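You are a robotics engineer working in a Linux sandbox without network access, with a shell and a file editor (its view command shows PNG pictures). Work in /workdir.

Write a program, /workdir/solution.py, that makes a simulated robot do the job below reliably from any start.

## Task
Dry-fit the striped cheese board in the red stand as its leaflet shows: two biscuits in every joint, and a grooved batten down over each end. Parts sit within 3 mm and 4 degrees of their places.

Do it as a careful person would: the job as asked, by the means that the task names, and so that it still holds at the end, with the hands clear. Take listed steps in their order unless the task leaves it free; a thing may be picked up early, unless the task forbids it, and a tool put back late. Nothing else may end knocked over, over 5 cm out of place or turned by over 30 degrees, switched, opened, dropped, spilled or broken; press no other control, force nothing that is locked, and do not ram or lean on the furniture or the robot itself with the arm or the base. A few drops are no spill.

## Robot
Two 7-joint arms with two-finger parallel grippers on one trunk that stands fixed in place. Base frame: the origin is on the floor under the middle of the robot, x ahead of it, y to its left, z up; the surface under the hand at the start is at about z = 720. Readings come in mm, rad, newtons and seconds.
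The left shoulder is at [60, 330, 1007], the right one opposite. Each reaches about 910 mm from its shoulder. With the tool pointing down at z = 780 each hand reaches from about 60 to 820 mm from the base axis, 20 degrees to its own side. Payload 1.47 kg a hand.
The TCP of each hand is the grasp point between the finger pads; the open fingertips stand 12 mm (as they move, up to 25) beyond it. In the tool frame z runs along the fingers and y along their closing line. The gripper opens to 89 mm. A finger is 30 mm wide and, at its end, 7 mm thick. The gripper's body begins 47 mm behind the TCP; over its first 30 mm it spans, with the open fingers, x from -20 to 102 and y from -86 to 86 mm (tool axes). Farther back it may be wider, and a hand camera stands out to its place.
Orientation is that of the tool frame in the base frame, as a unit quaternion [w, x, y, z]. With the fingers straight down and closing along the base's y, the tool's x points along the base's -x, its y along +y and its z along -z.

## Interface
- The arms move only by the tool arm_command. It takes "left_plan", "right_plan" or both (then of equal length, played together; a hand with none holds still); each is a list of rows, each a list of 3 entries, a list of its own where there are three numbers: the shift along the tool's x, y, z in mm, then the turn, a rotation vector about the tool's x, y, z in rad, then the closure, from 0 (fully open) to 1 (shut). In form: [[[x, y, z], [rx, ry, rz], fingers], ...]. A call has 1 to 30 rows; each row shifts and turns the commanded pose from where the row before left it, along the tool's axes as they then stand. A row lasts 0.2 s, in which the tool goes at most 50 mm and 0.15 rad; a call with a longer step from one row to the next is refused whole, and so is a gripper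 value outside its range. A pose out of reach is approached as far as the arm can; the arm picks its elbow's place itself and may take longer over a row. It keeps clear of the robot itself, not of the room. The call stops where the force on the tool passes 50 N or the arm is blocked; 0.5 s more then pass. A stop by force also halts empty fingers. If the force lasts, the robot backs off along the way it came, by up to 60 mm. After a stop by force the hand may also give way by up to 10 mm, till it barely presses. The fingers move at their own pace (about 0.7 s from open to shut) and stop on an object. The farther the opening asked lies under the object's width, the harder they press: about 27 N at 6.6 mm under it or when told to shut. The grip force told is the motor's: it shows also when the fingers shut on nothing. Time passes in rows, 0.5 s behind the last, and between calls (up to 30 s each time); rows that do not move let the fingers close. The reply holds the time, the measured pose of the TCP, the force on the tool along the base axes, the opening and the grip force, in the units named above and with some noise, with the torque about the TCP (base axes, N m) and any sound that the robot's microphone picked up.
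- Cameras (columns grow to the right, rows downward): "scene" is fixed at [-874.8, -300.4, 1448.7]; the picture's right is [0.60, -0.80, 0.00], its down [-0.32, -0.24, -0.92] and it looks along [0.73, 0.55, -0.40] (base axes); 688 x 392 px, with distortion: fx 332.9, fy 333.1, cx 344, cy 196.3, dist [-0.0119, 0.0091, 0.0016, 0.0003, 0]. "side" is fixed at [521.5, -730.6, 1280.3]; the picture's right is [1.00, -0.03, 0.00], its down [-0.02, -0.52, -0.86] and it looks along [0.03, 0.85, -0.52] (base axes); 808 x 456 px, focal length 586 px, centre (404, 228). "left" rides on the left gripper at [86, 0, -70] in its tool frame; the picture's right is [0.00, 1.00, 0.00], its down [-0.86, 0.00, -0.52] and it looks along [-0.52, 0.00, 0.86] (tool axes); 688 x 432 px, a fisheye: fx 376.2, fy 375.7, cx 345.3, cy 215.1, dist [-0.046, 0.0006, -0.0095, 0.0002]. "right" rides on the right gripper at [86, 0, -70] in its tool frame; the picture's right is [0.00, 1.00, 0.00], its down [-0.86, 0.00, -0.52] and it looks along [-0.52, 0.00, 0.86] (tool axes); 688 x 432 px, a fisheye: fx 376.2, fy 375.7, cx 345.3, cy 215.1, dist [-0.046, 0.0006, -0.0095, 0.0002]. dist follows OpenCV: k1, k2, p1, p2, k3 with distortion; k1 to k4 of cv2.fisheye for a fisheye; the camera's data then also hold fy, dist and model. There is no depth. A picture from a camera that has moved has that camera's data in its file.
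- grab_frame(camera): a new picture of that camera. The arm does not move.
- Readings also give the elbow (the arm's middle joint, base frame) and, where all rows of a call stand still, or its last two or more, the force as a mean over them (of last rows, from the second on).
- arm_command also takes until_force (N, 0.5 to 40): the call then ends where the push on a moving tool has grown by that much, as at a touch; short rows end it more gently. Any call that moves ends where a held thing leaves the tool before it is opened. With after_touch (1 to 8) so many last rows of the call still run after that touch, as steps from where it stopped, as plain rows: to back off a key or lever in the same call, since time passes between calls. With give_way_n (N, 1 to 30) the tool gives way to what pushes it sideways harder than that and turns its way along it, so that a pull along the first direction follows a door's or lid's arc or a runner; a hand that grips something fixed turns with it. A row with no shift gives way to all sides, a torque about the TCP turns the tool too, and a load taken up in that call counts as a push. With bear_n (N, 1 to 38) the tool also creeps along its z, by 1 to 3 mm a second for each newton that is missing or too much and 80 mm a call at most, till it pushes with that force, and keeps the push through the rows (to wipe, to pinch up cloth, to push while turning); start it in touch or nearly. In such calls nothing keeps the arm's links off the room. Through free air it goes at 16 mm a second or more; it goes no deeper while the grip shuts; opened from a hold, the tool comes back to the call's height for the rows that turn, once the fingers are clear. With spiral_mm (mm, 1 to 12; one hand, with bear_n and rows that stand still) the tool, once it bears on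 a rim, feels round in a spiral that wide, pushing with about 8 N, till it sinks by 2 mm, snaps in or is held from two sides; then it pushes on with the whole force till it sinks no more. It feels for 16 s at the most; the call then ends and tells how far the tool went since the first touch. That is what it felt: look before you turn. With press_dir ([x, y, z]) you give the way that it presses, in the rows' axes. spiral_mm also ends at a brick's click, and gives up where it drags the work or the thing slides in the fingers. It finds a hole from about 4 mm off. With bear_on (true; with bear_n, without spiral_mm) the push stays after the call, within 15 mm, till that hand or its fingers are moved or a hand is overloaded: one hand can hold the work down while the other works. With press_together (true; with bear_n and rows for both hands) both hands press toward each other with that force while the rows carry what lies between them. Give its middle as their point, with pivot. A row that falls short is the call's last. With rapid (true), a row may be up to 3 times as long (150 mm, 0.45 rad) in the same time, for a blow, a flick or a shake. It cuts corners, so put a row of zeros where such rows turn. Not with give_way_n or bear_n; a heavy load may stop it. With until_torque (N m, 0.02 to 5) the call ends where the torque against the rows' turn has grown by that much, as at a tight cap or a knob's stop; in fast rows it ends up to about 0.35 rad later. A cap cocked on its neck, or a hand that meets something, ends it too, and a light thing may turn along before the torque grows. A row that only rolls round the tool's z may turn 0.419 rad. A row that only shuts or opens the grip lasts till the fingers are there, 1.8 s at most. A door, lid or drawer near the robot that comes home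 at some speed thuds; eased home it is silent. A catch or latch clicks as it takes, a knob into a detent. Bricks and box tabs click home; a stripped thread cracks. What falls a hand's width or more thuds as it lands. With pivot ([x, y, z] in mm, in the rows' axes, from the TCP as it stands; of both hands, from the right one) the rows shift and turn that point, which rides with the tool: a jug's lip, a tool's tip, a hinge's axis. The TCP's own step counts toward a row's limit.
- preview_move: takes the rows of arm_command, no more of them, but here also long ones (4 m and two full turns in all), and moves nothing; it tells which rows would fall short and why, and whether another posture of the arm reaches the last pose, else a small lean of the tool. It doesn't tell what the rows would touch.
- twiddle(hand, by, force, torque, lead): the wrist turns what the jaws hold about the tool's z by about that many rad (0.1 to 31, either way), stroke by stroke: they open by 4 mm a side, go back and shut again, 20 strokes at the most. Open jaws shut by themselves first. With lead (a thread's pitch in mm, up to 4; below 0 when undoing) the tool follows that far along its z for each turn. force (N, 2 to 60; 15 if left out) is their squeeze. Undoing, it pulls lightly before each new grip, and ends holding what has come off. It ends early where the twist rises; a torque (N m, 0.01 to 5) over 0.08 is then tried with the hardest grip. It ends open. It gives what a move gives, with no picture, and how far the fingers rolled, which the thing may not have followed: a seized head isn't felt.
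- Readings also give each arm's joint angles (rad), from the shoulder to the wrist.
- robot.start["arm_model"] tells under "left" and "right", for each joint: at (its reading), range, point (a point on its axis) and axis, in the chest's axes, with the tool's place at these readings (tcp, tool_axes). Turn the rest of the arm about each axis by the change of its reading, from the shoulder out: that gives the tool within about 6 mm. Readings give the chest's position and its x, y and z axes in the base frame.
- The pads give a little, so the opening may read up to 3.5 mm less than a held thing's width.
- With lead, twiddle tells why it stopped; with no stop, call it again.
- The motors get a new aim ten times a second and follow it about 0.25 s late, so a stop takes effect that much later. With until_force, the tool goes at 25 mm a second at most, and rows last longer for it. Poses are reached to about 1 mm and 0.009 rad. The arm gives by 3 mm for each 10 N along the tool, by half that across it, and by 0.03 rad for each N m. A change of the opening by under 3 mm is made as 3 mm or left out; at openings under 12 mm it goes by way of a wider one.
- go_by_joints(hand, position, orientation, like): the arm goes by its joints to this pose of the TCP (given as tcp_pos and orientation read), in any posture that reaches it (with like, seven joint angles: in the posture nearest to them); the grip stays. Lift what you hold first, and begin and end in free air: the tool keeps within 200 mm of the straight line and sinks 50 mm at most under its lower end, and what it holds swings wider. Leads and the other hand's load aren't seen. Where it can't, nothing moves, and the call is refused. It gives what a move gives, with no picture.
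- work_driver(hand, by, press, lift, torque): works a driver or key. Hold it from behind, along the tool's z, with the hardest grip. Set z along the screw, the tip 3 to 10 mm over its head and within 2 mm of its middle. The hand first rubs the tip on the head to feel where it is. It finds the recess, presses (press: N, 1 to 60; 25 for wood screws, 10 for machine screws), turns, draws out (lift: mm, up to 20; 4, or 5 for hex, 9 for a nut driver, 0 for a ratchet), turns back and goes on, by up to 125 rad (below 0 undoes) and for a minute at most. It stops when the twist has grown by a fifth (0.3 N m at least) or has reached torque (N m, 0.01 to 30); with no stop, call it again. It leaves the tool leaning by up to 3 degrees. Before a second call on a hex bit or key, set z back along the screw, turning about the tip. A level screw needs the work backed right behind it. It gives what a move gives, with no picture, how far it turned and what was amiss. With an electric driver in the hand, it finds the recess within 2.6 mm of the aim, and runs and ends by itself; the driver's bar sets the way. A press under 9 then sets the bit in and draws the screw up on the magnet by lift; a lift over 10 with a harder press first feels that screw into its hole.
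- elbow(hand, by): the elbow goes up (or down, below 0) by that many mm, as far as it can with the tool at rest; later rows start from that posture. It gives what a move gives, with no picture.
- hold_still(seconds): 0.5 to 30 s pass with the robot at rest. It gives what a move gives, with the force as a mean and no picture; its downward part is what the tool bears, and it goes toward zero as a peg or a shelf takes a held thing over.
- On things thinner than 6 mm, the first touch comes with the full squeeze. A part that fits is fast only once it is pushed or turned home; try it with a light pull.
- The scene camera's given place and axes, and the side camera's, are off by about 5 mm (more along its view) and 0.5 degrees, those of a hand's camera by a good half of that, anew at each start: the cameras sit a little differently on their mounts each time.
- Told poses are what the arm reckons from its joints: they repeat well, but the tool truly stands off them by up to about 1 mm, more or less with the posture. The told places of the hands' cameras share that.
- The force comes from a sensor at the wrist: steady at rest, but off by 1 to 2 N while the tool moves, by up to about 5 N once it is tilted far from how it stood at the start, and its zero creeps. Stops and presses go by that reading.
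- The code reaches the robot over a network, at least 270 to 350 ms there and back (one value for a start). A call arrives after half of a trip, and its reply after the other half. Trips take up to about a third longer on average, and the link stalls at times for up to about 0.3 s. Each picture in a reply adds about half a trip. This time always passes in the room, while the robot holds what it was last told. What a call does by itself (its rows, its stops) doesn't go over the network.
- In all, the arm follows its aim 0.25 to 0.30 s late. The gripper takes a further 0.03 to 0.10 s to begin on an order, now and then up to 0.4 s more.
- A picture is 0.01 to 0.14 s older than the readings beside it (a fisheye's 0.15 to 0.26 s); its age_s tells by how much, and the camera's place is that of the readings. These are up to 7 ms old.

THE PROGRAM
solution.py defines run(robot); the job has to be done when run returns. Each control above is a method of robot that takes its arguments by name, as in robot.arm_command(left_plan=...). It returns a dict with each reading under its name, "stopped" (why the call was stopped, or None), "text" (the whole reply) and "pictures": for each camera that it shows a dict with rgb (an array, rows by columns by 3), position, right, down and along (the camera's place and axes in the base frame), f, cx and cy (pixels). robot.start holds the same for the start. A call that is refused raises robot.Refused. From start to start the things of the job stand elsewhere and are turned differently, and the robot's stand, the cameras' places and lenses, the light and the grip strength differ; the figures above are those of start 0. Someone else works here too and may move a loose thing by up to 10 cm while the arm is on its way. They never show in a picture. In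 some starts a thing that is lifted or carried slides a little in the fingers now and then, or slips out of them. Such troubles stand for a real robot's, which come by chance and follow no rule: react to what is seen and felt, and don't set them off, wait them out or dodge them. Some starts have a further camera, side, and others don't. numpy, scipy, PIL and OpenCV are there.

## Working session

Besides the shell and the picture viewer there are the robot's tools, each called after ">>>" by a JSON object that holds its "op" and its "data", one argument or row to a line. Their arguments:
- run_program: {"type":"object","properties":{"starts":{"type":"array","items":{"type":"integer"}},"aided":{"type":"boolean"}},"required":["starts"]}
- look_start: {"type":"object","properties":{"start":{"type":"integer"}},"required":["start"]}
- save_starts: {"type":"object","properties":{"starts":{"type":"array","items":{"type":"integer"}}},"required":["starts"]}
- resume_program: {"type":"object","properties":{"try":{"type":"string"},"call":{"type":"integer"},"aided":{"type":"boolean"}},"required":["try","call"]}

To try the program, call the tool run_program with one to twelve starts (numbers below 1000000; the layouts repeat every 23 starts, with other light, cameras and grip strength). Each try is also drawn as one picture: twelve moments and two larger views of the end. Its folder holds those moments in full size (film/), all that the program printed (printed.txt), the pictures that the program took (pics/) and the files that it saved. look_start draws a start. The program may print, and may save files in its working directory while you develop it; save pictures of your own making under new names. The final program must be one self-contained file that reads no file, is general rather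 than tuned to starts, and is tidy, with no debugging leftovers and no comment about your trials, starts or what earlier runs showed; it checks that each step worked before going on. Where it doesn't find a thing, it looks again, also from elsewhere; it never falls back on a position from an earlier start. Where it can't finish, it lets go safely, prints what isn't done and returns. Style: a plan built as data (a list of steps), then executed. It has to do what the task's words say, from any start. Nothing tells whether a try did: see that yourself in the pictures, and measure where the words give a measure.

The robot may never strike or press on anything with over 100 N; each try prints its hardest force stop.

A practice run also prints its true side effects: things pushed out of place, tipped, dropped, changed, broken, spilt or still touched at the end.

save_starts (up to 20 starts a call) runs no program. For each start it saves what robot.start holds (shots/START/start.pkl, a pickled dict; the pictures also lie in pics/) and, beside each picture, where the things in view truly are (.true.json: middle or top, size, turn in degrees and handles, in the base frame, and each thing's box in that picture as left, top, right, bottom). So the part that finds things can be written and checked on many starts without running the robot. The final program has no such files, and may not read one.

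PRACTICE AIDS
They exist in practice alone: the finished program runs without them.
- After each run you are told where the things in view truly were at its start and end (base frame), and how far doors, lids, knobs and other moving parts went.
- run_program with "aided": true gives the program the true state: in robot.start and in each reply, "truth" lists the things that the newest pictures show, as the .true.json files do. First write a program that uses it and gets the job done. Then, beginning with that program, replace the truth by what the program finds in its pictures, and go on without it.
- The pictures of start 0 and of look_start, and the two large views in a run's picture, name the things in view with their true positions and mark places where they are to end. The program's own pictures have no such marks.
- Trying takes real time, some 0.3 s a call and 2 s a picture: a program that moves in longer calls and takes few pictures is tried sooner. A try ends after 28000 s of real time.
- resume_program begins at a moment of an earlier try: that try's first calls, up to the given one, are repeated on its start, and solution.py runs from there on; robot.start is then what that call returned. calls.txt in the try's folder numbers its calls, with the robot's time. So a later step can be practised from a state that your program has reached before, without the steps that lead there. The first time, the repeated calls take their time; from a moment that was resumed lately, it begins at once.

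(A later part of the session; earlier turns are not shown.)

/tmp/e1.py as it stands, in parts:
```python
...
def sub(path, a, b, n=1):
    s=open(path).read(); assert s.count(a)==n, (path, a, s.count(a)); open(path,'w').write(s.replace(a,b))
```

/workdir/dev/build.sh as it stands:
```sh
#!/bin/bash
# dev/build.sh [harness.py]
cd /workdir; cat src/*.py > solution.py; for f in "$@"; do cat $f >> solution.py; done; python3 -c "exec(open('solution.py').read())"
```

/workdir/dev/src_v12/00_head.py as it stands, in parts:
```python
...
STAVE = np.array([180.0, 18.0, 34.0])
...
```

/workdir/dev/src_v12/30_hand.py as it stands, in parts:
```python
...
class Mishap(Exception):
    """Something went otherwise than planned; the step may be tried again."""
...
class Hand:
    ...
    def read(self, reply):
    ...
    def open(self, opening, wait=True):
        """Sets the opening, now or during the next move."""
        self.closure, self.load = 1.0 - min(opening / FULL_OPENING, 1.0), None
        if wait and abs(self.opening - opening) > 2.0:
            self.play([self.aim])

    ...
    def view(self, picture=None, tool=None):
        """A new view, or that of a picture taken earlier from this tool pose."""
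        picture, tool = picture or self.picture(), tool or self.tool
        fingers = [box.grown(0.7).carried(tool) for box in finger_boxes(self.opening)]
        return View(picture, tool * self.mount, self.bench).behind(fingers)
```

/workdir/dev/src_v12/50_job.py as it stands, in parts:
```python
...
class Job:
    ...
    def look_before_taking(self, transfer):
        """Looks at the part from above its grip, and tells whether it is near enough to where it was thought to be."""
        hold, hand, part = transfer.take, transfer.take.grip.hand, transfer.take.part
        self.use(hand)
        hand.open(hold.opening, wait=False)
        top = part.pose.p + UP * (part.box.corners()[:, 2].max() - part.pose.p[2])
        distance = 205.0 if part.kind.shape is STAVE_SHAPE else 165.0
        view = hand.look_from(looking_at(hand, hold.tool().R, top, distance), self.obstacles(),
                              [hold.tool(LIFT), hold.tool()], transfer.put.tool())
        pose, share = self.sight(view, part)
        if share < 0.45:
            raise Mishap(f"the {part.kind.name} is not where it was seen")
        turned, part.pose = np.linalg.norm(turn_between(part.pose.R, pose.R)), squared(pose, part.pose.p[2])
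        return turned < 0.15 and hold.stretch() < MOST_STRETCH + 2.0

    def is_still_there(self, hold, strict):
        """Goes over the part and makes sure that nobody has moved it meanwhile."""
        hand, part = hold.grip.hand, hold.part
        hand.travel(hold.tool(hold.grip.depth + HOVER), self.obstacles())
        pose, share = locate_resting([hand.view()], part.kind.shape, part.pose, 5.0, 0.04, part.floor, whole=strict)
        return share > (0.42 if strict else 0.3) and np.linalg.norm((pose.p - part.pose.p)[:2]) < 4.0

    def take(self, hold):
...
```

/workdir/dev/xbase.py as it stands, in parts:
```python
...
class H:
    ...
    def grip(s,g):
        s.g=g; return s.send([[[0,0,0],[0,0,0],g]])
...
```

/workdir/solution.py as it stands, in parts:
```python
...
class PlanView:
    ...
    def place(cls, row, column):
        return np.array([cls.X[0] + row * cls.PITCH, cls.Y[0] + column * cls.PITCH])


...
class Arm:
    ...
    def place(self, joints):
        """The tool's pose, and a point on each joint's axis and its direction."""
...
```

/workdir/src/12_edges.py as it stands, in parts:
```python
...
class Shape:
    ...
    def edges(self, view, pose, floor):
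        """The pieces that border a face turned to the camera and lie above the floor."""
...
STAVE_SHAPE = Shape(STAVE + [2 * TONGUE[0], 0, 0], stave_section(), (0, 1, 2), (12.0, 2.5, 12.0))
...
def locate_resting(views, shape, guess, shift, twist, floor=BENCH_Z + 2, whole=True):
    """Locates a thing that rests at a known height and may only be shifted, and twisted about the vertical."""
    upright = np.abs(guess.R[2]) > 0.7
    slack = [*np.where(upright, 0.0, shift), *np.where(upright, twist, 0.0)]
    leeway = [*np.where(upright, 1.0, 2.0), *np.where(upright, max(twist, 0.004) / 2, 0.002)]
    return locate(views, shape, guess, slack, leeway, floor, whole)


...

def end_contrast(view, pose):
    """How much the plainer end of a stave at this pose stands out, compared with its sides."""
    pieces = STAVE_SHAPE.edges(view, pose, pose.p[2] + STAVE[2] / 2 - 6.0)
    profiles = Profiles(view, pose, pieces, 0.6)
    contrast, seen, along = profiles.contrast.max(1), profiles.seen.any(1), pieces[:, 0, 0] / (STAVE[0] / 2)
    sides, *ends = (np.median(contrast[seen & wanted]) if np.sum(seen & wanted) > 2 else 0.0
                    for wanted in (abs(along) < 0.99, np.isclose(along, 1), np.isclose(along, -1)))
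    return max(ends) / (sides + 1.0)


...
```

```bash
cd /workdir; python3 - <<'E'
exec(open('/tmp/e1.py').read())
sub('src/12_edges.py','''def end_contrast(view, pose):
    """How much the plainer end of a stave at this pose stands out, compared with its sides."""
    pieces = STAVE_SHAPE.edges(view, pose, pose.p[2] + STAVE[2] / 2 - 6.0)
''','''def is_shifted_lengthwise(view, shape, pose):
    """Whether a stave only seems to be at this pose: its sides are, but neither end stands out as they do."""
    if shape is not STAVE_SHAPE:
        return False
    pieces = shape.edges(view, pose, pose.p[2] + STAVE[2] / 2 - 6.0)
''')
sub('src/12_edges.py','''    return max(ends) / (sides + 1.0)
''','''    return max(ends) < 0.4 * (sides + 1.0)
''')
sub('src/50_job.py','''        if share < 0.45:
            raise Mishap(f"the {part.kind.name} is not where it was seen")''','''        if share < 0.45 or is_shifted_lengthwise(view, part.kind.shape, pose):
            raise Mishap(f"the {part.kind.name} is not where it was seen")''')
sub('src/50_job.py','''        pose, share = locate_resting([hand.view()], part.kind.shape, part.pose, 5.0, 0.04, part.floor, whole=strict)
        return share > (0.42 if strict else 0.3) and np.linalg.norm((pose.p - part.pose.p)[:2]) < 4.0
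''','''        view, shape = hand.view(), part.kind.shape
        pose, share = locate_resting([view], shape, part.pose, 5.0, 0.04, part.floor, whole=strict)
        seen = share > 0.42 and not is_shifted_lengthwise(view, shape, pose) if strict else share > 0.3
        return seen and np.linalg.norm((pose.p - part.pose.p)[:2]) < 4.0
''')
E
dev/build.sh; grep -n "locate_\|Profiles\|\.view" dev/fake.py | cut -c1-200 | head -20; cat dev/all.sh
```

```text
49:Hand.view=lambda s,*a:DV()
cd /workdir; (python3 dev/fake.py 0 1 2 3 4 5 6 7 8 9 10 11 > /tmp/a.txt 2>&1 &  python3 dev/fake.py 12 13 14 15 16 17 18 19 20 21 22 > /tmp/b.txt 2>&1; wait); cat /tmp/a.txt /tmp/b.txt | cut -c1-500
```

```bash
cd /workdir; sed -n 44,58p dev/fake.py | cut -c1-160; sed -i '49a is_shifted_lengthwise=lambda *a:False' dev/fake.py; awk 'length>120' solution.py | wc -l; bash dev/all.sh 2>&1 | grep -c "The board is dry-fitted"; dev/build.sh; cp -r src dev/src_v13; md5sum solution.py; diff -r dev/src_v11 src
```

```text
        return s.reply()
class DV:
    def behind(s,b): return s
    def uncovered(s): return s
edge_strength=lambda *a:0
Hand.view=lambda s,*a:DV()
def locate(views,shape,guess,*a,**k): return guess,1.0
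Job.sight=lambda s,view,part:(part.pose,1.0)
_shut=Hand.shut
def shut(h,part,width): h.robot.width[h.side]=width; _shut(h,part,width); h.robot.width[h.side]=width
Hand.shut=shut
_open=Hand.open
def opn(h,*a,**k): h.robot.width[h.side]=0; _open(h,*a,**k)
Hand.open=opn
def survey(j):
0
23
a94dbdd4db3329b0f1de33087a828a9f  solution.py
diff -r dev/src_v11/00_head.py src/00_head.py
26a27
> SLOT = np.array([64.0, 4.0])
diff -r dev/src_v11/12_edges.py src/12_edges.py
52a53,58
>     def marked(self, pieces):
>         """The shape with further edge pieces."""
>         shape = copy.copy(self)
>         shape.pieces = np.concatenate([self.pieces, pieces])
>         return shape
> 
71a78,86
> def slot_ends():
>     """The edge pieces at the ends of a stave's slots, above and below."""
>     pieces, across = [], np.array([0, SLOT[1] / 2, 0])
>     for slot, end, face in itertools.product((-1, 1), (-1, 1), (UP, -UP)):
>         middle = face * STAVE[2] / 2 + [slot * SLOT_OFFSET + end * SLOT[0] / 2, 0, 0]
>         pieces += cut_edge(middle - across, middle + across, 2, face, face)
>     return pieces
> 
> 
85a101
> SLOTTED_STAVE = STAVE_SHAPE.marked(slot_ends())
231a248,266
> def is_shifted_lengthwise(view, shape, pose):
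>     """Whether a stave only seems to be at this pose: its sides are, but neither end stands out as they do."""
>     if shape is not STAVE_SHAPE:
>         return False
>     pieces = shape.edges(view, pose, pose.p[2] + STAVE[2] / 2 - 6.0)
>     profiles = Profiles(view, pose, pieces, 0.6)
>     contrast, seen, along = profiles.contrast.max(1), profiles.seen.any(1), pieces[:, 0, 0] / (STAVE[0] / 2)
>     sides, *ends = (np.median(contrast[seen & wanted]) if np.sum(seen & wanted) > 2 else 0.0
>                     for wanted in (abs(along) < 0.99, np.isclose(along, 1), np.isclose(along, -1)))
>     return max(ends) < 0.4 * (sides + 1.0)
> 
> 
> def locate_in_stand(view, shape, place):
>     """Locates a stave or batten that may be well off its place along the board."""
>     fits = [locate_top([view], shape, place * Pose([along, 0, 0]), (8.0, 4.0, 4.0), 0.03) for along in (0, -14, 14)]
>     marks = SLOTTED_STAVE if shape is STAVE_SHAPE else shape
>     return max(fits, key=lambda fit: edge_strength([view], marks, fit[0], place.p[2] + shape.half[2] - 6.0))
> 
> 
245,246c280,283
<     pose, share = best_fit(locate([view], shape, expected, [along, 0.6, 9, 0, 0, 0], leeway, whole=whole)
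<                            for along, whole in ((10, False), (2, True)))
---
>     fits = [locate([view], shape, expected.raised(-drop), [along, 0.6, up, 0, 0, 0], leeway, whole=along < 10)
>             for drop, along, up in ((0, 10, 9), (0, 2, 9), (0, 1, 1.5), (6, 1, 1.5))]
>     # An edge in the background may pass for the stave's end, but not for the ends of its slots.
>     pose = max((pose for pose, _ in fits), key=lambda pose: edge_strength([view], SLOTTED_STAVE, pose))
248c285
<     return pose if slid else expected, share
---
>     return pose if slid else expected, best_fit(fits)[1]
diff -r dev/src_v11/50_job.py src/50_job.py
228c228
<         if share < 0.45:
---
>         if share < 0.45 or is_shifted_lengthwise(view, part.kind.shape, pose):
237,238c237,240
<         pose, share = locate_resting([hand.view()], part.kind.shape, part.pose, 5.0, 0.04, part.floor, whole=strict)
<         return share > (0.42 if strict else 0.3) and np.linalg.norm((pose.p - part.pose.p)[:2]) < 4.0
---
>         view, shape = hand.view(), part.kind.shape
>         pose, share = locate_resting([view], shape, part.pose, 5.0, 0.04, part.floor, whole=strict)
>         seen = share > 0.42 and not is_shifted_lengthwise(view, shape, pose) if strict else share > 0.3
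>         return seen and np.linalg.norm((pose.p - part.pose.p)[:2]) < 4.0
537c539
<             pose, share = locate_top([view], kind.shape, place, (8.0, 4.0, 4.0), 0.03)
---
>             pose, share = locate_in_stand(view, kind.shape, place)
```

>>> {"op": "run_program", "data": {
  "starts": [109,119,120,121,122,124,125,126,127,128,129,130]
}}

```text
start 109: the program ran to its end; ended at 612 s after 310 calls; force stops 0; side effects: none; picture: runs/039_start109/film.png
truly, at the start (base frame, mm): 
truly, at the end (base frame, mm): tongued walnut stave middle [725.0, 50.0, 745.0], turned -90.0 degrees; tongued maple stave middle [725.0, 49.0, 847.0], turned -90.0 degrees; tongued cherry stave middle [725.0, 49.0, 813.0], turned -90.0 degrees; tongued maple stave middle [725.0, 49.0, 779.0], turned -90.0 degrees; tongued walnut stave middle [725.0, 49.0, 881.0], turned -90.0 degrees; oval beech biscuit middle [725.0, 97.0, 863.0], turned -90.0 degrees; oval beech biscuit middle [725.0, 1.0, 829.0], turned -90.0 degrees; oval beech biscuit middle [725.0, 1.0, 795.0], turned -90.0 degrees; oval beech biscuit middle [725.0, 1.0, 761.0], turned -90.0 degrees; oval beech biscuit middle [725.0, 1.0, 863.0], turned -90.0 degrees; oval beech biscuit middle [725.0, 97.0, 829.0], turned -90.0 degrees; grooved oak batten middle [725.0, -54.0, 813.0], turned -90.0 degrees; grooved oak batten middle [725.0, 153.0, 813.0], turned 89.0 degrees; brown mailer left inner wall middle [625.0, -554.0, 721.0], turned to 0.0 degrees (shut 90.0, open 0.0); brown mailer left wall top middle [625.0, -580.0, 721.0], turned to -0.0 degrees (shut 90.0, open 0.0); brown mailer left outer wall middle [625.0, -607.0, 721.0], turned to -0.0 degrees (shut 90.0, open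 0.0)
truly, parts that move: brown mailer left outer wall turns from 90 (shut) to 0 (open) degrees: -0 at the start, -0 to -0 on the way, -0 at the end; brown mailer left inner wall turns from 90 (shut) to 0 (open) degrees: 0 at the start, 0 to 0 on the way, 0 at the end; brown mailer left wall top turns from 90 (shut) to 0 (open) degrees: -0 at the start, -0 to -0 on the way, -0 at the end
The board is dry-fitted.

start 119: the program ran to its end; ended at 1168 s after 542 calls; force stops 0; side effects: none; picture: runs/039_start119/film.png
truly, at the start (base frame, mm): tongued walnut stave middle [576.0, 293.0, 737.0], turned 123.0 degrees; tongued maple stave middle [741.0, 461.0, 737.0], turned 11.0 degrees; tongued cherry stave middle [770.0, 293.0, 737.0], turned -24.0 degrees; tongued maple stave middle [572.0, 70.0, 737.0], turned -64.0 degrees; tongued walnut stave middle [685.0, 407.0, 737.0], turned 0.0 degrees; oval beech biscuit middle [549.0, -96.0, 737.0], turned -90.0 degrees; oval beech biscuit middle [593.0, -96.0, 737.0], turned -90.0 degrees; oval beech biscuit middle [637.0, -96.0, 737.0], turned -90.0 degrees; oval beech biscuit middle [681.0, -96.0, 737.0], turned -90.0 degrees; oval beech biscuit middle [549.0, -184.0, 737.0], turned -90.0 degrees; oval beech biscuit middle [593.0, -184.0, 737.0], turned -90.0 degrees; oval beech biscuit middle [637.0, -184.0, 737.0], turned -90.0 degrees; oval beech biscuit middle [681.0, -184.0, 737.0], turned -90.0 degrees; grooved oak batten middle [730.0, -210.0, 811.0], turned -90.0 degrees; grooved oak batten middle [800.0, -210.0, 811.0], turned -90.0 degrees
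truly, at the end (base frame, mm): tongued walnut stave middle [725.0, 99.0, 745.0], turned 90.0 degrees; tongued maple stave middle [725.0, 99.0, 779.0], turned -90.0 degrees; tongued cherry stave middle [725.0, 99.0, 813.0], turned -90.0 degrees; tongued maple stave middle [724.0, 100.0, 847.0], turned -90.0 degrees; tongued walnut stave middle [725.0, 100.0, 881.0], turned -90.0 degrees; oval beech biscuit middle [725.0, 52.0, 863.0], turned 90.0 degrees; oval beech biscuit middle [725.0, 51.0, 829.0], turned -90.0 degrees; oval beech biscuit middle [725.0, 52.0, 795.0], turned -90.0 degrees; oval beech biscuit middle [725.0, 51.0, 761.0], turned -90.0 degrees; oval beech biscuit middle [725.0, 148.0, 863.0], turned -90.0 degrees; oval beech biscuit middle [725.0, 148.0, 829.0], turned -90.0 degrees; grooved oak batten middle [725.0, -4.0, 813.0], turned -90.0 degrees; grooved oak batten middle [725.0, 203.0, 813.0], turned 89.0 degrees; brown mailer left inner wall middle [625.0, -504.0, 721.0], turned to 0.0 degrees (shut 90.0, open 0.0); brown mailer left wall top middle [625.0, -530.0, 721.0], turned to -0.0 degrees (shut 90.0, open 0.0); brown mailer left front ear middle [551.0, -563.0, 721.0], turned to -0.0 degrees (shut 90.0, open 0.0)
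truly, parts that move: brown mailer left inner wall turns from 90 (shut) to 0 (open) degrees: 0 at the start, 0 to 0 on the way, 0 at the end; brown mailer left wall top turns from 90 (shut) to 0 (open) degrees: -0 at the start, -0 to -0 on the way, -0 at the end; brown mailer left front ear turns from 90 (shut) to 0 (open) degrees: -0 at the start, -0 to -0 on the way, -0 at the end
fit right biscuit of joint 4: the biscuit has left the left hand
fit right biscuit of joint 4: the biscuit has left the right hand
fit right biscuit of joint 4: the biscuit has left the left hand
fit right batten: the batten has slid in the fingers
The board is dry-fitted.

start 120: the program ran to its end; ended at 583 s after 307 calls; force stops 0; side effects: none; picture: runs/039_start120/film.png
truly, at the start (base frame, mm): 
truly, at the end (base frame, mm): tongued walnut stave middle [725.0, 50.0, 745.0], turned -90.0 degrees; tongued maple stave middle [725.0, 50.0, 847.0], turned -90.0 degrees; tongued cherry stave middle [725.0, 50.0, 813.0], turned 90.0 degrees; tongued maple stave middle [725.0, 50.0, 779.0], turned -90.0 degrees; tongued walnut stave middle [725.0, 50.0, 881.0], turned -90.0 degrees; grooved oak batten middle [725.0, -54.0, 813.0], turned -90.0 degrees; grooved oak batten middle [725.0, 153.0, 813.0], turned 90.0 degrees; brown mailer left inner wall middle [625.0, -554.0, 721.0], turned to 0.0 degrees (shut 90.0, open 0.0); brown mailer left wall top middle [625.0, -580.0, 721.0], turned to -0.0 degrees (shut 90.0, open 0.0); brown mailer left front ear middle [551.0, -613.0, 721.0], turned to -0.0 degrees (shut 90.0, open 0.0); brown mailer left outer wall middle [625.0, -607.0, 721.0], turned to -0.0 degrees (shut 90.0, open 0.0); brown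 mailer left back ear middle [699.0, -613.0, 721.0], turned to 0.0 degrees (shut 90.0, open 0.0); brown mailer left lid wing middle [776.0, -626.0, 721.0], turned to 0.0 degrees (shut 90.0, open 0.0); brown mailer front wall middle [550.0, -720.0, 721.0], turned to 0.0 degrees (shut 90.0, open 0.0); brown mailer middle [625.0, -720.0, 721.0], turned -90.0 degrees; brown mailer back wall middle [701.0, -720.0, 721.0], turned to -0.0 degrees (shut 90.0, open 0.0)
truly, parts that move: brown mailer left outer wall turns from 90 (shut) to 0 (open) degrees: -0 at the start, -0 to -0 on the way, -0 at the end; brown mailer left inner wall turns from 90 (shut) to 0 (open) degrees: 0 at the start, 0 to 0 on the way, 0 at the end; brown mailer left wall top turns from 90 (shut) to 0 (open) degrees: -0 at the start, -0 to -0 on the way, -0 at the end; brown mailer left front ear turns from 90 (shut) to 0 (open) degrees: -0 at the start, -0 to -0 on the way, -0 at the end; brown mailer left back ear turns from 90 (shut) to 0 (open) degrees: 0 at the start, 0 to 0 on the way, 0 at the end; brown mailer left lid wing turns from 90 (shut) to 0 (open) degrees: 0 at the start, 0 to 0 on the way, 0 at the end; brown mailer front wall turns from 90 (shut) to 0 (open) degrees: 0 at the start, 0 to 0 on the way, 0 at the end; brown mailer back wall turns from 90 (shut) to 0 (open) degrees: -0 at the start, -0 to -0 on the way, -0 at the end
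The board is dry-fitted.

start 121: the program ran to its end; ended at 661 s after 330 calls; force stops 0; side effects: none; picture: runs/039_start121/film.png
truly, at the start (base frame, mm): tongued walnut stave middle [706.0, 269.0, 737.0], turned -3.0 degrees; tongued maple stave middle [603.0, 357.0, 737.0], turned -3.0 degrees; tongued cherry stave middle [807.0, 41.0, 737.0], turned 102.0 degrees; tongued maple stave middle [632.0, 137.0, 737.0], turned 71.0 degrees; tongued walnut stave middle [685.0, 313.0, 737.0], turned 3.0 degrees; oval beech biscuit middle [549.0, -196.0, 737.0], turned -90.0 degrees; oval beech biscuit middle [593.0, -196.0, 737.0], turned -90.0 degrees; oval beech biscuit middle [637.0, -196.0, 737.0], turned -90.0 degrees; oval beech biscuit middle [681.0, -196.0, 737.0], turned -90.0 degrees; oval beech biscuit middle [549.0, -284.0, 737.0], turned -90.0 degrees; oval beech biscuit middle [593.0, -284.0, 737.0], turned -90.0 degrees; oval beech biscuit middle [637.0, -284.0, 737.0], turned -90.0 degrees; oval beech biscuit middle [681.0, -284.0, 737.0], turned -90.0 degrees; grooved oak batten middle [730.0, -310.0, 811.0], turned -90.0 degrees; grooved oak batten middle [800.0, -310.0, 811.0], turned -90.0 degrees; brown mailer left inner wall middle [625.0, -604.0, 721.0], turned to 0.0 degrees (shut 90.0, open 0.0)
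truly, at the end (base frame, mm): tongued walnut stave middle [725.0, 1.0, 745.0], turned -90.0 degrees; tongued maple stave middle [725.0, 1.0, 847.0], turned -90.0 degrees; tongued cherry stave middle [725.0, 1.0, 813.0], turned 90.0 degrees; tongued maple stave middle [725.0, 1.0, 779.0], turned 90.0 degrees; tongued walnut stave middle [725.0, 1.0, 881.0], turned -90.0 degrees; grooved oak batten middle [725.0, -102.0, 813.0], turned -90.0 degrees; grooved oak batten middle [725.0, 104.0, 813.0], turned 90.0 degrees; brown mailer left inner wall middle [625.0, -604.0, 721.0], turned to 0.0 degrees (shut 90.0, open 0.0); brown mailer left wall top middle [625.0, -630.0, 721.0], turned to -0.0 degrees (shut 90.0, open 0.0); brown mailer left outer wall middle [625.0, -657.0, 721.0], turned to -0.0 degrees (shut 90.0, open 0.0); brown mailer left front ear middle [551.0, -663.0, 721.0], turned to -0.0 degrees (shut 90.0, open 0.0); brown mailer left back ear middle [699.0, -663.0, 721.0], turned to 0.0 degrees (shut 90.0, open 0.0); brown mailer left lid wing middle [776.0, -676.0, 721.0], turned to 0.0 degrees (shut 90.0, open 0.0); brown mailer front wall middle [550.0, -770.0, 721.0], turned to 0.0 degrees (shut 90.0, open 0.0); brown mailer middle [625.0, -770.0, 721.0], turned -90.0 degrees; mailer leaflet middle [982.0, -460.0, 853.0], turned -90.0 degrees
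truly, parts that move: brown mailer left inner wall turns from 90 (shut) to 0 (open) degrees: 0 at the start, 0 to 0 on the way, 0 at the end; brown mailer left wall top turns from 90 (shut) to 0 (open) degrees: -0 at the start, -0 to -0 on the way, -0 at the end; brown mailer left outer wall turns from 90 (shut) to 0 (open) degrees: -0 at the start, -0 to -0 on the way, -0 at the end; brown mailer left front ear turns from 90 (shut) to 0 (open) degrees: -0 at the start, -0 to -0 on the way, -0 at the end; brown mailer left back ear turns from 90 (shut) to 0 (open) degrees: 0 at the start, 0 to 0 on the way, 0 at the end; brown mailer left lid wing turns from 90 (shut) to 0 (open) degrees: 0 at the start, 0 to 0 on the way, 0 at the end; brown mailer front wall turns from 90 (shut) to 0 (open) degrees: 0 at the start, 0 to 0 on the way, 0 at the end
fit left batten: the batten has left the right hand
The board is dry-fitted.

start 122: the program ran to its end; ended at 2413 s after 998 calls; force stops 0; side effects: none; picture: runs/039_start122/film.png
truly, at the start (base frame, mm): tongued walnut stave middle [822.0, 215.0, 737.0], turned 90.0 degrees; tongued maple stave middle [611.0, 363.0, 737.0], turned -5.0 degrees; tongued cherry stave middle [583.0, 74.0, 737.0], turned 75.0 degrees; tongued maple stave middle [645.0, 291.0, 737.0], turned -163.0 degrees; tongued walnut stave middle [724.0, 446.0, 737.0], turned 0.0 degrees; oval beech biscuit middle [549.0, -96.0, 737.0], turned -90.0 degrees; oval beech biscuit middle [593.0, -96.0, 737.0], turned -90.0 degrees; oval beech biscuit middle [637.0, -96.0, 737.0], turned -90.0 degrees; oval beech biscuit middle [681.0, -96.0, 737.0], turned -90.0 degrees; oval beech biscuit middle [549.0, -184.0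, 737.0], turned -90.0 degrees; oval beech biscuit middle [593.0, -184.0, 737.0], turned -90.0 degrees; oval beech biscuit middle [637.0, -184.0, 737.0], turned -90.0 degrees; oval beech biscuit middle [681.0, -184.0, 737.0], turned -90.0 degrees; grooved oak batten middle [730.0, -210.0, 811.0], turned -90.0 degrees; grooved oak batten middle [800.0, -210.0, 811.0], turned -90.0 degrees; brown mailer front wall middle [550.0, -670.0, 721.0], turned to 0.0 degrees (shut 90.0, open 0.0)
truly, at the end (base frame, mm): tongued walnut stave middle [725.0, 102.0, 745.0], turned 90.0 degrees; tongued maple stave middle [725.0, 105.0, 847.0], turned -90.0 degrees; tongued cherry stave middle [725.0, 103.0, 813.0], turned 90.0 degrees; tongued maple stave middle [726.0, 102.0, 779.0], turned 90.0 degrees; tongued walnut stave middle [725.0, 107.0, 881.0], turned -90.0 degrees; oval beech biscuit middle [725.0, 54.0, 795.0], turned -90.0 degrees; oval beech biscuit middle [725.0, 150.0, 761.0], turned -90.0 degrees; grooved oak batten middle [725.0, -2.0, 813.0], turned -90.0 degrees; grooved oak batten middle [800.0, -210.0, 811.0], turned -90.0 degrees; brown mailer left inner wall middle [625.0, -504.0, 721.0], turned to 0.0 degrees (shut 90.0, open 0.0); brown mailer left wall top middle [625.0, -530.0, 721.0], turned to -0.0 degrees (shut 90.0, open 0.0); brown mailer left front ear middle [551.0, -563.0, 721.0], turned to -0.0 degrees (shut 90.0, open 0.0); brown mailer left outer wall middle [625.0, -557.0, 721.0], turned to -0.0 degrees (shut 90.0, open 0.0); brown mailer left back ear middle [699.0, -563.0, 721.0], turned to 0.0 degrees (shut 90.0, open 0.0); brown mailer front wall middle [550.0, -670.0, 721.0], turned to 0.0 degrees (shut 90.0, open 0.0); brown mailer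 middle [625.0, -670.0, 721.0], turned -90.0 degrees
truly, parts that move: brown mailer front wall turns from 90 (shut) to 0 (open) degrees: 0 at the start, 0 to 0 on the way, 0 at the end; brown mailer left inner wall turns from 90 (shut) to 0 (open) degrees: 0 at the start, 0 to 0 on the way, 0 at the end; brown mailer left front ear turns from 90 (shut) to 0 (open) degrees: -0 at the start, -0 to -0 on the way, -0 at the end; brown mailer left wall top turns from 90 (shut) to 0 (open) degrees: -0 at the start, -0 to -0 on the way, -0 at the end; brown mailer left outer wall turns from 90 (shut) to 0 (open) degrees: -0 at the start, -0 to -0 on the way, -0 at the end; brown mailer left back ear turns from 90 (shut) to 0 (open) degrees: 0 at the start, 0 to 0 on the way, 0 at the end; brown mailer left lid wing turns from 90 (shut) to 0 (open) degrees: 0 at the start, 0 to 0 on the way, 0 at the end
fit right batten: the batten is not seen in its place
fit right batten: the left hand did not get the batten (opening 18.1)
fit right batten: the right hand did not get the batten (opening 18.5)
fit right batten: the right hand did not get the batten (opening 18.5)
fit right batten: the left hand did not get the batten (opening 18.1)
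fit right batten: the left hand did not get the batten (opening 21.1)
fit right batten: the right hand did not get the batten (opening 18.1)
fit right batten: the left hand did not get the batten (opening 0.0)
fit right batten: the right hand did not get the batten (opening 0.0)
fit right batten: no hand can pick the fallen batten up
fit right batten: no hand can pick the fallen batten up
fit right batten: no hand can pick the fallen batten up
Not done: fit right batten; fit left batten; look the battens over; take the hands away

start 124: the program ran to its end; ended at 795 s after 384 calls; force stops 0; side effects: none; picture: runs/039_start124/film.png
truly, at the start (base frame, mm): tongued walnut stave middle [695.0, 393.0, 737.0], turned 2.0 degrees; tongued maple stave middle [733.0, 355.0, 737.0], turned 1.0 degrees; tongued cherry stave middle [542.0, 202.0, 737.0], turned 100.0 degrees; tongued maple stave middle [588.0, -39.0, 737.0], turned 40.0 degrees; tongued walnut stave middle [693.0, 255.0, 737.0], turned -9.0 degrees; oval beech biscuit middle [549.0, -196.0, 737.0], turned -90.0 degrees; oval beech biscuit middle [593.0, -196.0, 737.0], turned -90.0 degrees; oval beech biscuit middle [637.0, -196.0, 737.0], turned -90.0 degrees; oval beech biscuit middle [681.0, -196.0, 737.0], turned -90.0 degrees; oval beech biscuit middle [549.0, -284.0, 737.0], turned -90.0 degrees; oval beech biscuit middle [593.0, -284.0, 737.0], turned -90.0 degrees; oval beech biscuit middle [637.0, -284.0, 737.0], turned -90.0 degrees; oval beech biscuit middle [681.0, -284.0, 737.0], turned -90.0 degrees; grooved oak batten middle [730.0, -310.0, 811.0], turned -90.0 degrees; grooved oak batten middle [800.0, -310.0, 811.0], turned -90.0 degrees
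truly, at the end (base frame, mm): tongued walnut stave middle [725.0, 0.0, 745.0], turned -90.0 degrees; tongued maple stave middle [725.0, 0.0, 779.0], turned -90.0 degrees; tongued cherry stave middle [725.0, 0.0, 813.0], turned 90.0 degrees; tongued maple stave middle [725.0, 1.0, 847.0], turned 90.0 degrees; tongued walnut stave middle [725.0, 1.0, 881.0], turned -90.0 degrees; oval beech biscuit middle [725.0, 49.0, 795.0], turned -90.0 degrees; oval beech biscuit middle [725.0, -47.0, 761.0], turned 90.0 degrees; oval beech biscuit middle [725.0, 50.0, 829.0], turned -90.0 degrees; oval beech biscuit middle [725.0, -47.0, 795.0], turned -90.0 degrees; oval beech biscuit middle [725.0, 48.0, 761.0], turned 90.0 degrees; grooved oak batten middle [725.0, -104.0, 813.0], turned -90.0 degrees; grooved oak batten middle [725.0, 104.0, 813.0], turned 90.0 degrees; brown mailer left inner wall middle [625.0, -604.0, 721.0], turned to 0.0 degrees (shut 90.0, open 0.0); brown mailer left wall top middle [625.0, -630.0, 721.0], turned to -0.0 degrees (shut 90.0, open 0.0); brown mailer left outer wall middle [625.0, -657.0, 721.0], turned to -0.0 degrees (shut 90.0, open 0.0); brown mailer left front ear middle [551.0, -663.0, 721.0], turned to -0.0 degrees (shut 90.0, open 0.0)
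truly, parts that move: brown mailer left inner wall turns from 90 (shut) to 0 (open) degrees: 0 at the start, 0 to 0 on the way, 0 at the end; brown mailer left wall top turns from 90 (shut) to 0 (open) degrees: -0 at the start, -0 to -0 on the way, -0 at the end; brown mailer left outer wall turns from 90 (shut) to 0 (open) degrees: -0 at the start, -0 to -0 on the way, -0 at the end; brown mailer left back ear turns from 90 (shut) to 0 (open) degrees: 0 at the start, 0 to 0 on the way, 0 at the end; brown mailer left front ear turns from 90 (shut) to 0 (open) degrees: -0 at the start, -0 to -0 on the way, -0 at the end
fit right biscuit of joint 4: the biscuit has left the right hand
The board is dry-fitted.

start 125: the program ran to its end; ended at 615 s after 318 calls; force stops 0; side effects: none; picture: runs/039_start125/film.png
truly, at the start (base frame, mm): 
truly, at the end (base frame, mm): tongued walnut stave middle [725.0, -1.0, 745.0], turned 90.0 degrees; tongued maple stave middle [725.0, -1.0, 779.0], turned 90.0 degrees; tongued cherry stave middle [725.0, -1.0, 813.0], turned 90.0 degrees; tongued maple stave middle [725.0, -1.0, 847.0], turned 90.0 degrees; tongued walnut stave middle [725.0, -1.0, 881.0], turned -90.0 degrees; grooved oak batten middle [725.0, -104.0, 813.0], turned -90.0 degrees; grooved oak batten middle [725.0, 103.0, 813.0], turned 89.0 degrees; brown mailer left inner wall middle [625.0, -604.0, 721.0], turned to 0.0 degrees (shut 90.0, open 0.0); brown mailer left wall top middle [625.0, -630.0, 721.0], turned to -0.0 degrees (shut 90.0, open 0.0); brown mailer left outer wall middle [625.0, -657.0, 721.0], turned to -0.0 degrees (shut 90.0, open 0.0); brown mailer left front ear middle [551.0, -663.0,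 721.0], turned to -0.0 degrees (shut 90.0, open 0.0); brown mailer left back ear middle [699.0, -663.0, 721.0], turned to 0.0 degrees (shut 90.0, open 0.0); brown mailer left lid wing middle [776.0, -676.0, 721.0], turned to 0.0 degrees (shut 90.0, open 0.0); brown mailer front wall middle [550.0, -770.0, 721.0], turned to 0.0 degrees (shut 90.0, open 0.0); brown mailer middle [625.0, -770.0, 721.0], turned -90.0 degrees; mailer leaflet middle [982.0, -460.0, 853.0], turned -90.0 degrees
truly, parts that move: brown mailer left inner wall turns from 90 (shut) to 0 (open) degrees: 0 at the start, 0 to 0 on the way, 0 at the end; brown mailer left outer wall turns from 90 (shut) to 0 (open) degrees: -0 at the start, -0 to -0 on the way, -0 at the end; brown mailer left lid wing turns from 90 (shut) to 0 (open) degrees: 0 at the start, 0 to 0 on the way, 0 at the end; brown mailer left wall top turns from 90 (shut) to 0 (open) degrees: -0 at the start, -0 to -0 on the way, -0 at the end; brown mailer left front ear turns from 90 (shut) to 0 (open) degrees: -0 at the start, -0 to -0 on the way, -0 at the end; brown mailer left back ear turns from 90 (shut) to 0 (open) degrees: 0 at the start, 0 to 0 on the way, 0 at the end; brown mailer front wall turns from 90 (shut) to 0 (open) degrees: 0 at the start, 0 to 0 on the way, 0 at the end
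The board is dry-fitted.

start 126: the program ran to its end; ended at 864 s after 411 calls; force stops 0; side effects: none; picture: runs/039_start126/film.png
truly, at the start (base frame, mm): tongued walnut stave middle [540.0, -73.0, 737.0], turned -85.0 degrees; tongued maple stave middle [543.0, 174.0, 737.0], turned -79.0 degrees; tongued cherry stave middle [642.0, -73.0, 737.0], turned -103.0 degrees; tongued maple stave middle [711.0, 130.0, 737.0], turned -163.0 degrees; tongued walnut stave middle [687.0, 235.0, 737.0], turned 15.0 degrees; oval beech biscuit middle [549.0, -296.0, 737.0], turned -90.0 degrees; oval beech biscuit middle [593.0, -296.0, 737.0], turned -90.0 degrees; oval beech biscuit middle [637.0, -296.0, 737.0], turned -90.0 degrees; oval beech biscuit middle [681.0, -296.0, 737.0], turned -90.0 degrees; oval beech biscuit middle [549.0, -384.0, 737.0], turned -90.0 degrees; oval beech biscuit middle [593.0, -384.0, 737.0], turned -90.0 degrees; oval beech biscuit middle [637.0, -384.0, 737.0], turned -90.0 degrees; oval beech biscuit middle [681.0, -384.0, 737.0], turned -90.0 degrees; grooved oak batten middle [730.0, -410.0, 811.0], turned -90.0 degrees; grooved oak batten middle [800.0, -410.0, 811.0], turned -90.0 degrees
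truly, at the end (base frame, mm): tongued walnut stave middle [725.0, -100.0, 745.0], turned -90.0 degrees; tongued maple stave middle [725.0, -100.0, 847.0], turned -90.0 degrees; tongued cherry stave middle [725.0, -100.0, 813.0], turned -90.0 degrees; tongued maple stave middle [725.0, -100.0, 779.0], turned -90.0 degrees; tongued walnut stave middle [725.0, -100.0, 881.0], turned 90.0 degrees; grooved oak batten middle [725.0, -203.0, 813.0], turned -90.0 degrees; grooved oak batten middle [725.0, 3.0, 813.0], turned 90.0 degrees; brown mailer left inner wall middle [625.0, -704.0, 721.0], turned to 0.0 degrees (shut 90.0, open 0.0); brown mailer left wall top middle [625.0, -730.0, 721.0], turned to -0.0 degrees (shut 90.0, open 0.0); brown mailer left outer wall middle [625.0, -757.0, 721.0], turned to -0.0 degrees (shut 90.0, open 0.0); brown mailer left front ear middle [551.0, -763.0, 721.0], turned to -0.0 degrees (shut 90.0, open 0.0); brown mailer left back ear middle [699.0, -763.0, 721.0], turned to 0.0 degrees (shut 90.0, open 0.0)
truly, parts that move: brown mailer left inner wall turns from 90 (shut) to 0 (open) degrees: 0 at the start, 0 to 0 on the way, 0 at the end; brown mailer left wall top turns from 90 (shut) to 0 (open) degrees: -0 at the start, -0 to -0 on the way, -0 at the end; brown mailer left outer wall turns from 90 (shut) to 0 (open) degrees: -0 at the start, -0 to -0 on the way, -0 at the end; brown mailer left front ear turns from 90 (shut) to 0 (open) degrees: -0 at the start, -0 to -0 on the way, -0 at the end; brown mailer left back ear turns from 90 (shut) to 0 (open) degrees: 0 at the start, 0 to 0 on the way, 0 at the end; brown mailer left lid wing turns from 90 (shut) to 0 (open) degrees: 0 at the start, 0 to 0 on the way, 0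 at the end
fit right biscuit of joint 4: the biscuit has left the right hand
fit right biscuit of joint 4: the fallen biscuit is not to be seen clearly
The board is dry-fitted.

start 127: the program ran to its end; ended at 667 s after 328 calls; force stops 0; side effects: none; picture: runs/039_start127/film.png
truly, at the start (base frame, mm): tongued walnut stave middle [610.0, 97.0, 737.0], turned 78.0 degrees; tongued maple stave middle [690.0, 356.0, 737.0], turned -5.0 degrees; tongued cherry stave middle [759.0, 156.0, 737.0], turned -171.0 degrees; tongued maple stave middle [722.0, 249.0, 737.0], turned -10.0 degrees; tongued walnut stave middle [695.0, 301.0, 737.0], turned -1.0 degrees; oval beech biscuit middle [549.0, -196.0, 737.0], turned -90.0 degrees; oval beech biscuit middle [593.0, -196.0, 737.0], turned -90.0 degrees; oval beech biscuit middle [637.0, -196.0, 737.0], turned -90.0 degrees; oval beech biscuit middle [681.0, -196.0, 737.0], turned -90.0 degrees; oval beech biscuit middle [549.0, -284.0, 737.0], turned -90.0 degrees; oval beech biscuit middle [593.0, -284.0, 737.0], turned -90.0 degrees; oval beech biscuit middle [637.0, -284.0, 737.0], turned -90.0 degrees; oval beech biscuit middle [681.0, -284.0, 737.0], turned -90.0 degrees; grooved oak batten middle [730.0, -310.0, 811.0], turned -90.0 degrees; grooved oak batten middle [800.0, -310.0, 811.0], turned -90.0 degrees; brown mailer left inner wall middle [625.0, -604.0, 721.0], turned to 0.0 degrees (shut 90.0, open 0.0)
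truly, at the end (base frame, mm): tongued walnut stave middle [725.0, 0.0, 745.0], turned 90.0 degrees; tongued maple stave middle [725.0, -1.0, 847.0], turned -90.0 degrees; tongued cherry stave middle [725.0, -1.0, 813.0], turned 90.0 degrees; tongued maple stave middle [725.0, -1.0, 779.0], turned -90.0 degrees; tongued walnut stave middle [725.0, -1.0, 881.0], turned -90.0 degrees; oval beech biscuit middle [725.0, -49.0, 863.0], turned -90.0 degrees; oval beech biscuit middle [725.0, 48.0, 829.0], turned -90.0 degrees; oval beech biscuit middle [725.0, -49.0, 795.0], turned -90.0 degrees; oval beech biscuit middle [725.0, 47.0, 863.0], turned -90.0 degrees; oval beech biscuit middle [725.0, -48.0, 829.0], turned -90.0 degrees; oval beech biscuit middle [724.0, 48.0, 795.0], turned -90.0 degrees; oval beech biscuit middle [725.0, 47.0, 761.0], turned 90.0 degrees; grooved oak batten middle [725.0, -104.0, 813.0], turned -90.0 degrees; grooved oak batten middle [725.0, 103.0, 813.0], turned 90.0 degrees; brown mailer left inner wall middle [625.0, -604.0, 721.0], turned to 0.0 degrees (shut 90.0, open 0.0); brown mailer left wall top middle [625.0, -630.0, 721.0], turned to -0.0 degrees (shut 90.0, open 0.0)
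truly, parts that move: brown mailer left inner wall turns from 90 (shut) to 0 (open) degrees: 0 at the start, 0 to 0 on the way, 0 at the end; brown mailer left wall top turns from 90 (shut) to 0 (open) degrees: -0 at the start, -0 to -0 on the way, -0 at the end
fit stave 4, the maple stave: the maple stave is not where it was seen
The board is dry-fitted.

start 128: the program ran to its end; ended at 698 s after 355 calls; force stops 0; side effects: none; picture: runs/039_start128/film.png
truly, at the start (base frame, mm): 
truly, at the end (base frame, mm): tongued walnut stave middle [725.0, 51.0, 745.0], turned 90.0 degrees; tongued maple stave middle [725.0, 51.0, 779.0], turned -90.0 degrees; tongued cherry stave middle [725.0, 50.0, 813.0], turned -90.0 degrees; tongued maple stave middle [725.0, 50.0, 847.0], turned -90.0 degrees; tongued walnut stave middle [725.0, 50.0, 881.0], turned -90.0 degrees; grooved oak batten middle [725.0, -54.0, 813.0], turned -90.0 degrees; grooved oak batten middle [725.0, 154.0, 813.0], turned 90.0 degrees; brown mailer left inner wall middle [625.0, -554.0, 721.0], turned to 0.0 degrees (shut 90.0, open 0.0); brown mailer left wall top middle [625.0, -580.0, 721.0], turned to -0.0 degrees (shut 90.0, open 0.0); brown mailer left front ear middle [551.0, -613.0, 721.0], turned to -0.0 degrees (shut 90.0, open 0.0); brown mailer left outer wall middle [625.0, -607.0, 721.0], turned to -0.0 degrees (shut 90.0, open 0.0); brown mailer left back ear middle [699.0, -613.0, 721.0], turned to 0.0 degrees (shut 90.0, open 0.0); brown mailer left lid wing middle [776.0, -626.0, 721.0], turned to 0.0 degrees (shut 90.0, open 0.0); brown mailer front wall middle [550.0, -720.0, 721.0], turned to 0.0 degrees (shut 90.0, open 0.0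); brown mailer middle [625.0, -720.0, 721.0], turned -90.0 degrees; brown mailer back wall middle [701.0, -720.0, 721.0], turned to -0.0 degrees (shut 90.0, open 0.0)
truly, parts that move: brown mailer left inner wall turns from 90 (shut) to 0 (open) degrees: 0 at the start, 0 to 0 on the way, 0 at the end; brown mailer left wall top turns from 90 (shut) to 0 (open) degrees: -0 at the start, -0 to -0 on the way, -0 at the end; brown mailer left front ear turns from 90 (shut) to 0 (open) degrees: -0 at the start, -0 to -0 on the way, -0 at the end; brown mailer left outer wall turns from 90 (shut) to 0 (open) degrees: -0 at the start, -0 to -0 on the way, -0 at the end; brown mailer left back ear turns from 90 (shut) to 0 (open) degrees: 0 at the start, 0 to 0 on the way, 0 at the end; brown mailer left lid wing turns from 90 (shut) to 0 (open) degrees: 0 at the start, 0 to 0 on the way, 0 at the end; brown mailer front wall turns from 90 (shut) to 0 (open) degrees: 0 at the start, 0 to 0 on the way, 0 at the end; brown mailer back wall turns from 90 (shut) to 0 (open) degrees: -0 at the start, -0 to -0 on the way, -0 at the end
fit left biscuit of joint 1: the biscuit has left the left hand
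The board is dry-fitted.

start 129: the program ran to its end; ended at 633 s after 322 calls; force stops 0; side effects: none; picture: runs/039_start129/film.png
truly, at the start (base frame, mm): tongued walnut stave middle [549.0, 109.0, 737.0], turned -95.0 degrees; tongued maple stave middle [746.0, 366.0, 737.0], turned 170.0 degrees; tongued cherry stave middle [699.0, 171.0, 737.0], turned 1.0 degrees; tongued maple stave middle [695.0, 236.0, 737.0], turned 8.0 degrees; tongued walnut stave middle [687.0, 308.0, 737.0], turned 2.0 degrees; oval beech biscuit middle [549.0, -196.0, 737.0], turned -90.0 degrees; oval beech biscuit middle [593.0, -196.0, 737.0], turned -90.0 degrees; oval beech biscuit middle [637.0, -196.0, 737.0], turned -90.0 degrees; oval beech biscuit middle [681.0, -196.0, 737.0], turned -90.0 degrees; oval beech biscuit middle [549.0, -284.0, 737.0], turned -90.0 degrees; oval beech biscuit middle [593.0, -284.0, 737.0], turned -90.0 degrees; oval beech biscuit middle [637.0, -284.0, 737.0], turned -90.0 degrees; oval beech biscuit middle [681.0, -284.0, 737.0], turned -90.0 degrees; grooved oak batten middle [730.0, -310.0, 811.0], turned -90.0 degrees; grooved oak batten middle [800.0, -310.0, 811.0], turned -90.0 degrees
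truly, at the end (base frame, mm): tongued walnut stave middle [725.0, 0.0, 745.0], turned -90.0 degrees; tongued maple stave middle [725.0, -1.0, 779.0], turned 90.0 degrees; tongued cherry stave middle [725.0, 0.0, 813.0], turned -90.0 degrees; tongued maple stave middle [725.0, 0.0, 847.0], turned -90.0 degrees; tongued walnut stave middle [725.0, 0.0, 881.0], turned -90.0 degrees; grooved oak batten middle [725.0, -104.0, 813.0], turned -90.0 degrees; grooved oak batten middle [725.0, 104.0, 813.0], turned 91.0 degrees; brown mailer left inner wall middle [625.0, -604.0, 721.0], turned to 0.0 degrees (shut 90.0, open 0.0); brown mailer left wall top middle [625.0, -630.0, 721.0], turned to -0.0 degrees (shut 90.0, open 0.0); brown mailer left outer wall middle [625.0, -657.0, 721.0], turned to -0.0 degrees (shut 90.0, open 0.0); brown mailer left front ear middle [551.0, -663.0, 721.0], turned to -0.0 degrees (shut 90.0, open 0.0); brown mailer left back ear middle [699.0, -663.0, 721.0], turned to 0.0 degrees (shut 90.0, open 0.0); brown mailer left lid wing middle [776.0, -676.0, 721.0], turned to 0.0 degrees (shut 90.0, open 0.0); brown mailer front wall middle [550.0, -770.0, 721.0], turned to 0.0 degrees (shut 90.0, open 0.0); brown mailer middle [625.0, -770.0, 721.0], turned -90.0 degrees; mailer leaflet middle [982.0, -460.0, 853.0], turned -90.0 degrees
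truly, parts that move: brown mailer left inner wall turns from 90 (shut) to 0 (open) degrees: 0 at the start, 0 to 0 on the way, 0 at the end; brown mailer left back ear turns from 90 (shut) to 0 (open) degrees: 0 at the start, 0 to 0 on the way, 0 at the end; brown mailer left wall top turns from 90 (shut) to 0 (open) degrees: -0 at the start, -0 to -0 on the way, -0 at the end; brown mailer left outer wall turns from 90 (shut) to 0 (open) degrees: -0 at the start, -0 to -0 on the way, -0 at the end; brown mailer left front ear turns from 90 (shut) to 0 (open) degrees: -0 at the start, -0 to -0 on the way, -0 at the end; brown mailer left lid wing turns from 90 (shut) to 0 (open) degrees: 0 at the start, 0 to 0 on the way, 0 at the end; brown mailer front wall turns from 90 (shut) to 0 (open) degrees: 0 at the start, 0 to 0 on the way, 0 at the end
The board is dry-fitted.

start 130: the program ran to its end; ended at 597 s after 318 calls; force stops 0; side effects: none; picture: runs/039_start130/film.png
truly, at the start (base frame, mm): 
truly, at the end (base frame, mm): tongued walnut stave middle [725.0, 100.0, 745.0], turned -90.0 degrees; tongued maple stave middle [725.0, 100.0, 779.0], turned -90.0 degrees; tongued cherry stave middle [725.0, 100.0, 813.0], turned -90.0 degrees; tongued maple stave middle [725.0, 100.0, 847.0], turned -90.0 degrees; tongued walnut stave middle [725.0, 99.0, 881.0], turned -90.0 degrees; oval beech biscuit middle [725.0, 149.0, 795.0], turned -90.0 degrees; grooved oak batten middle [725.0, -4.0, 813.0], turned -90.0 degrees; grooved oak batten middle [725.0, 204.0, 813.0], turned 89.0 degrees; brown mailer left inner wall middle [625.0, -504.0, 721.0], turned to 0.0 degrees (shut 90.0, open 0.0); brown mailer left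 wall top middle [625.0, -530.0, 721.0], turned to -0.0 degrees (shut 90.0, open 0.0); brown mailer left front ear middle [551.0, -563.0, 721.0], turned to -0.0 degrees (shut 90.0, open 0.0); brown mailer left outer wall middle [625.0, -557.0, 721.0], turned to -0.0 degrees (shut 90.0, open 0.0); brown mailer left back ear middle [699.0, -563.0, 721.0], turned to 0.0 degrees (shut 90.0, open 0.0); brown mailer front wall middle [550.0, -670.0, 721.0], turned to 0.0 degrees (shut 90.0, open 0.0); brown mailer middle [625.0, -670.0, 721.0], turned -90.0 degrees; brown mailer left lid wing middle [776.0, -576.0, 721.0], turned to 0.0 degrees (shut 90.0, open 0.0)
truly, parts that move: brown mailer left inner wall turns from 90 (shut) to 0 (open) degrees: 0 at the start, 0 to 0 on the way, 0 at the end; brown mailer left wall top turns from 90 (shut) to 0 (open) degrees: -0 at the start, -0 to -0 on the way, -0 at the end; brown mailer left front ear turns from 90 (shut) to 0 (open) degrees: -0 at the start, -0 to -0 on the way, -0 at the end; brown mailer left outer wall turns from 90 (shut) to 0 (open) degrees: -0 at the start, -0 to -0 on the way, -0 at the end; brown mailer left back ear turns from 90 (shut) to 0 (open) degrees: 0 at the start, 0 to 0 on the way, 0 at the end; brown mailer front wall turns from 90 (shut) to 0 (open) degrees: 0 at the start, 0 to 0 on the way, 0 at the end; brown mailer left lid wing turns from 90 (shut) to 0 (open) degrees: 0 at the start, 0 to 0 on the way, 0 at the end
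The board is dry-fitted.
```

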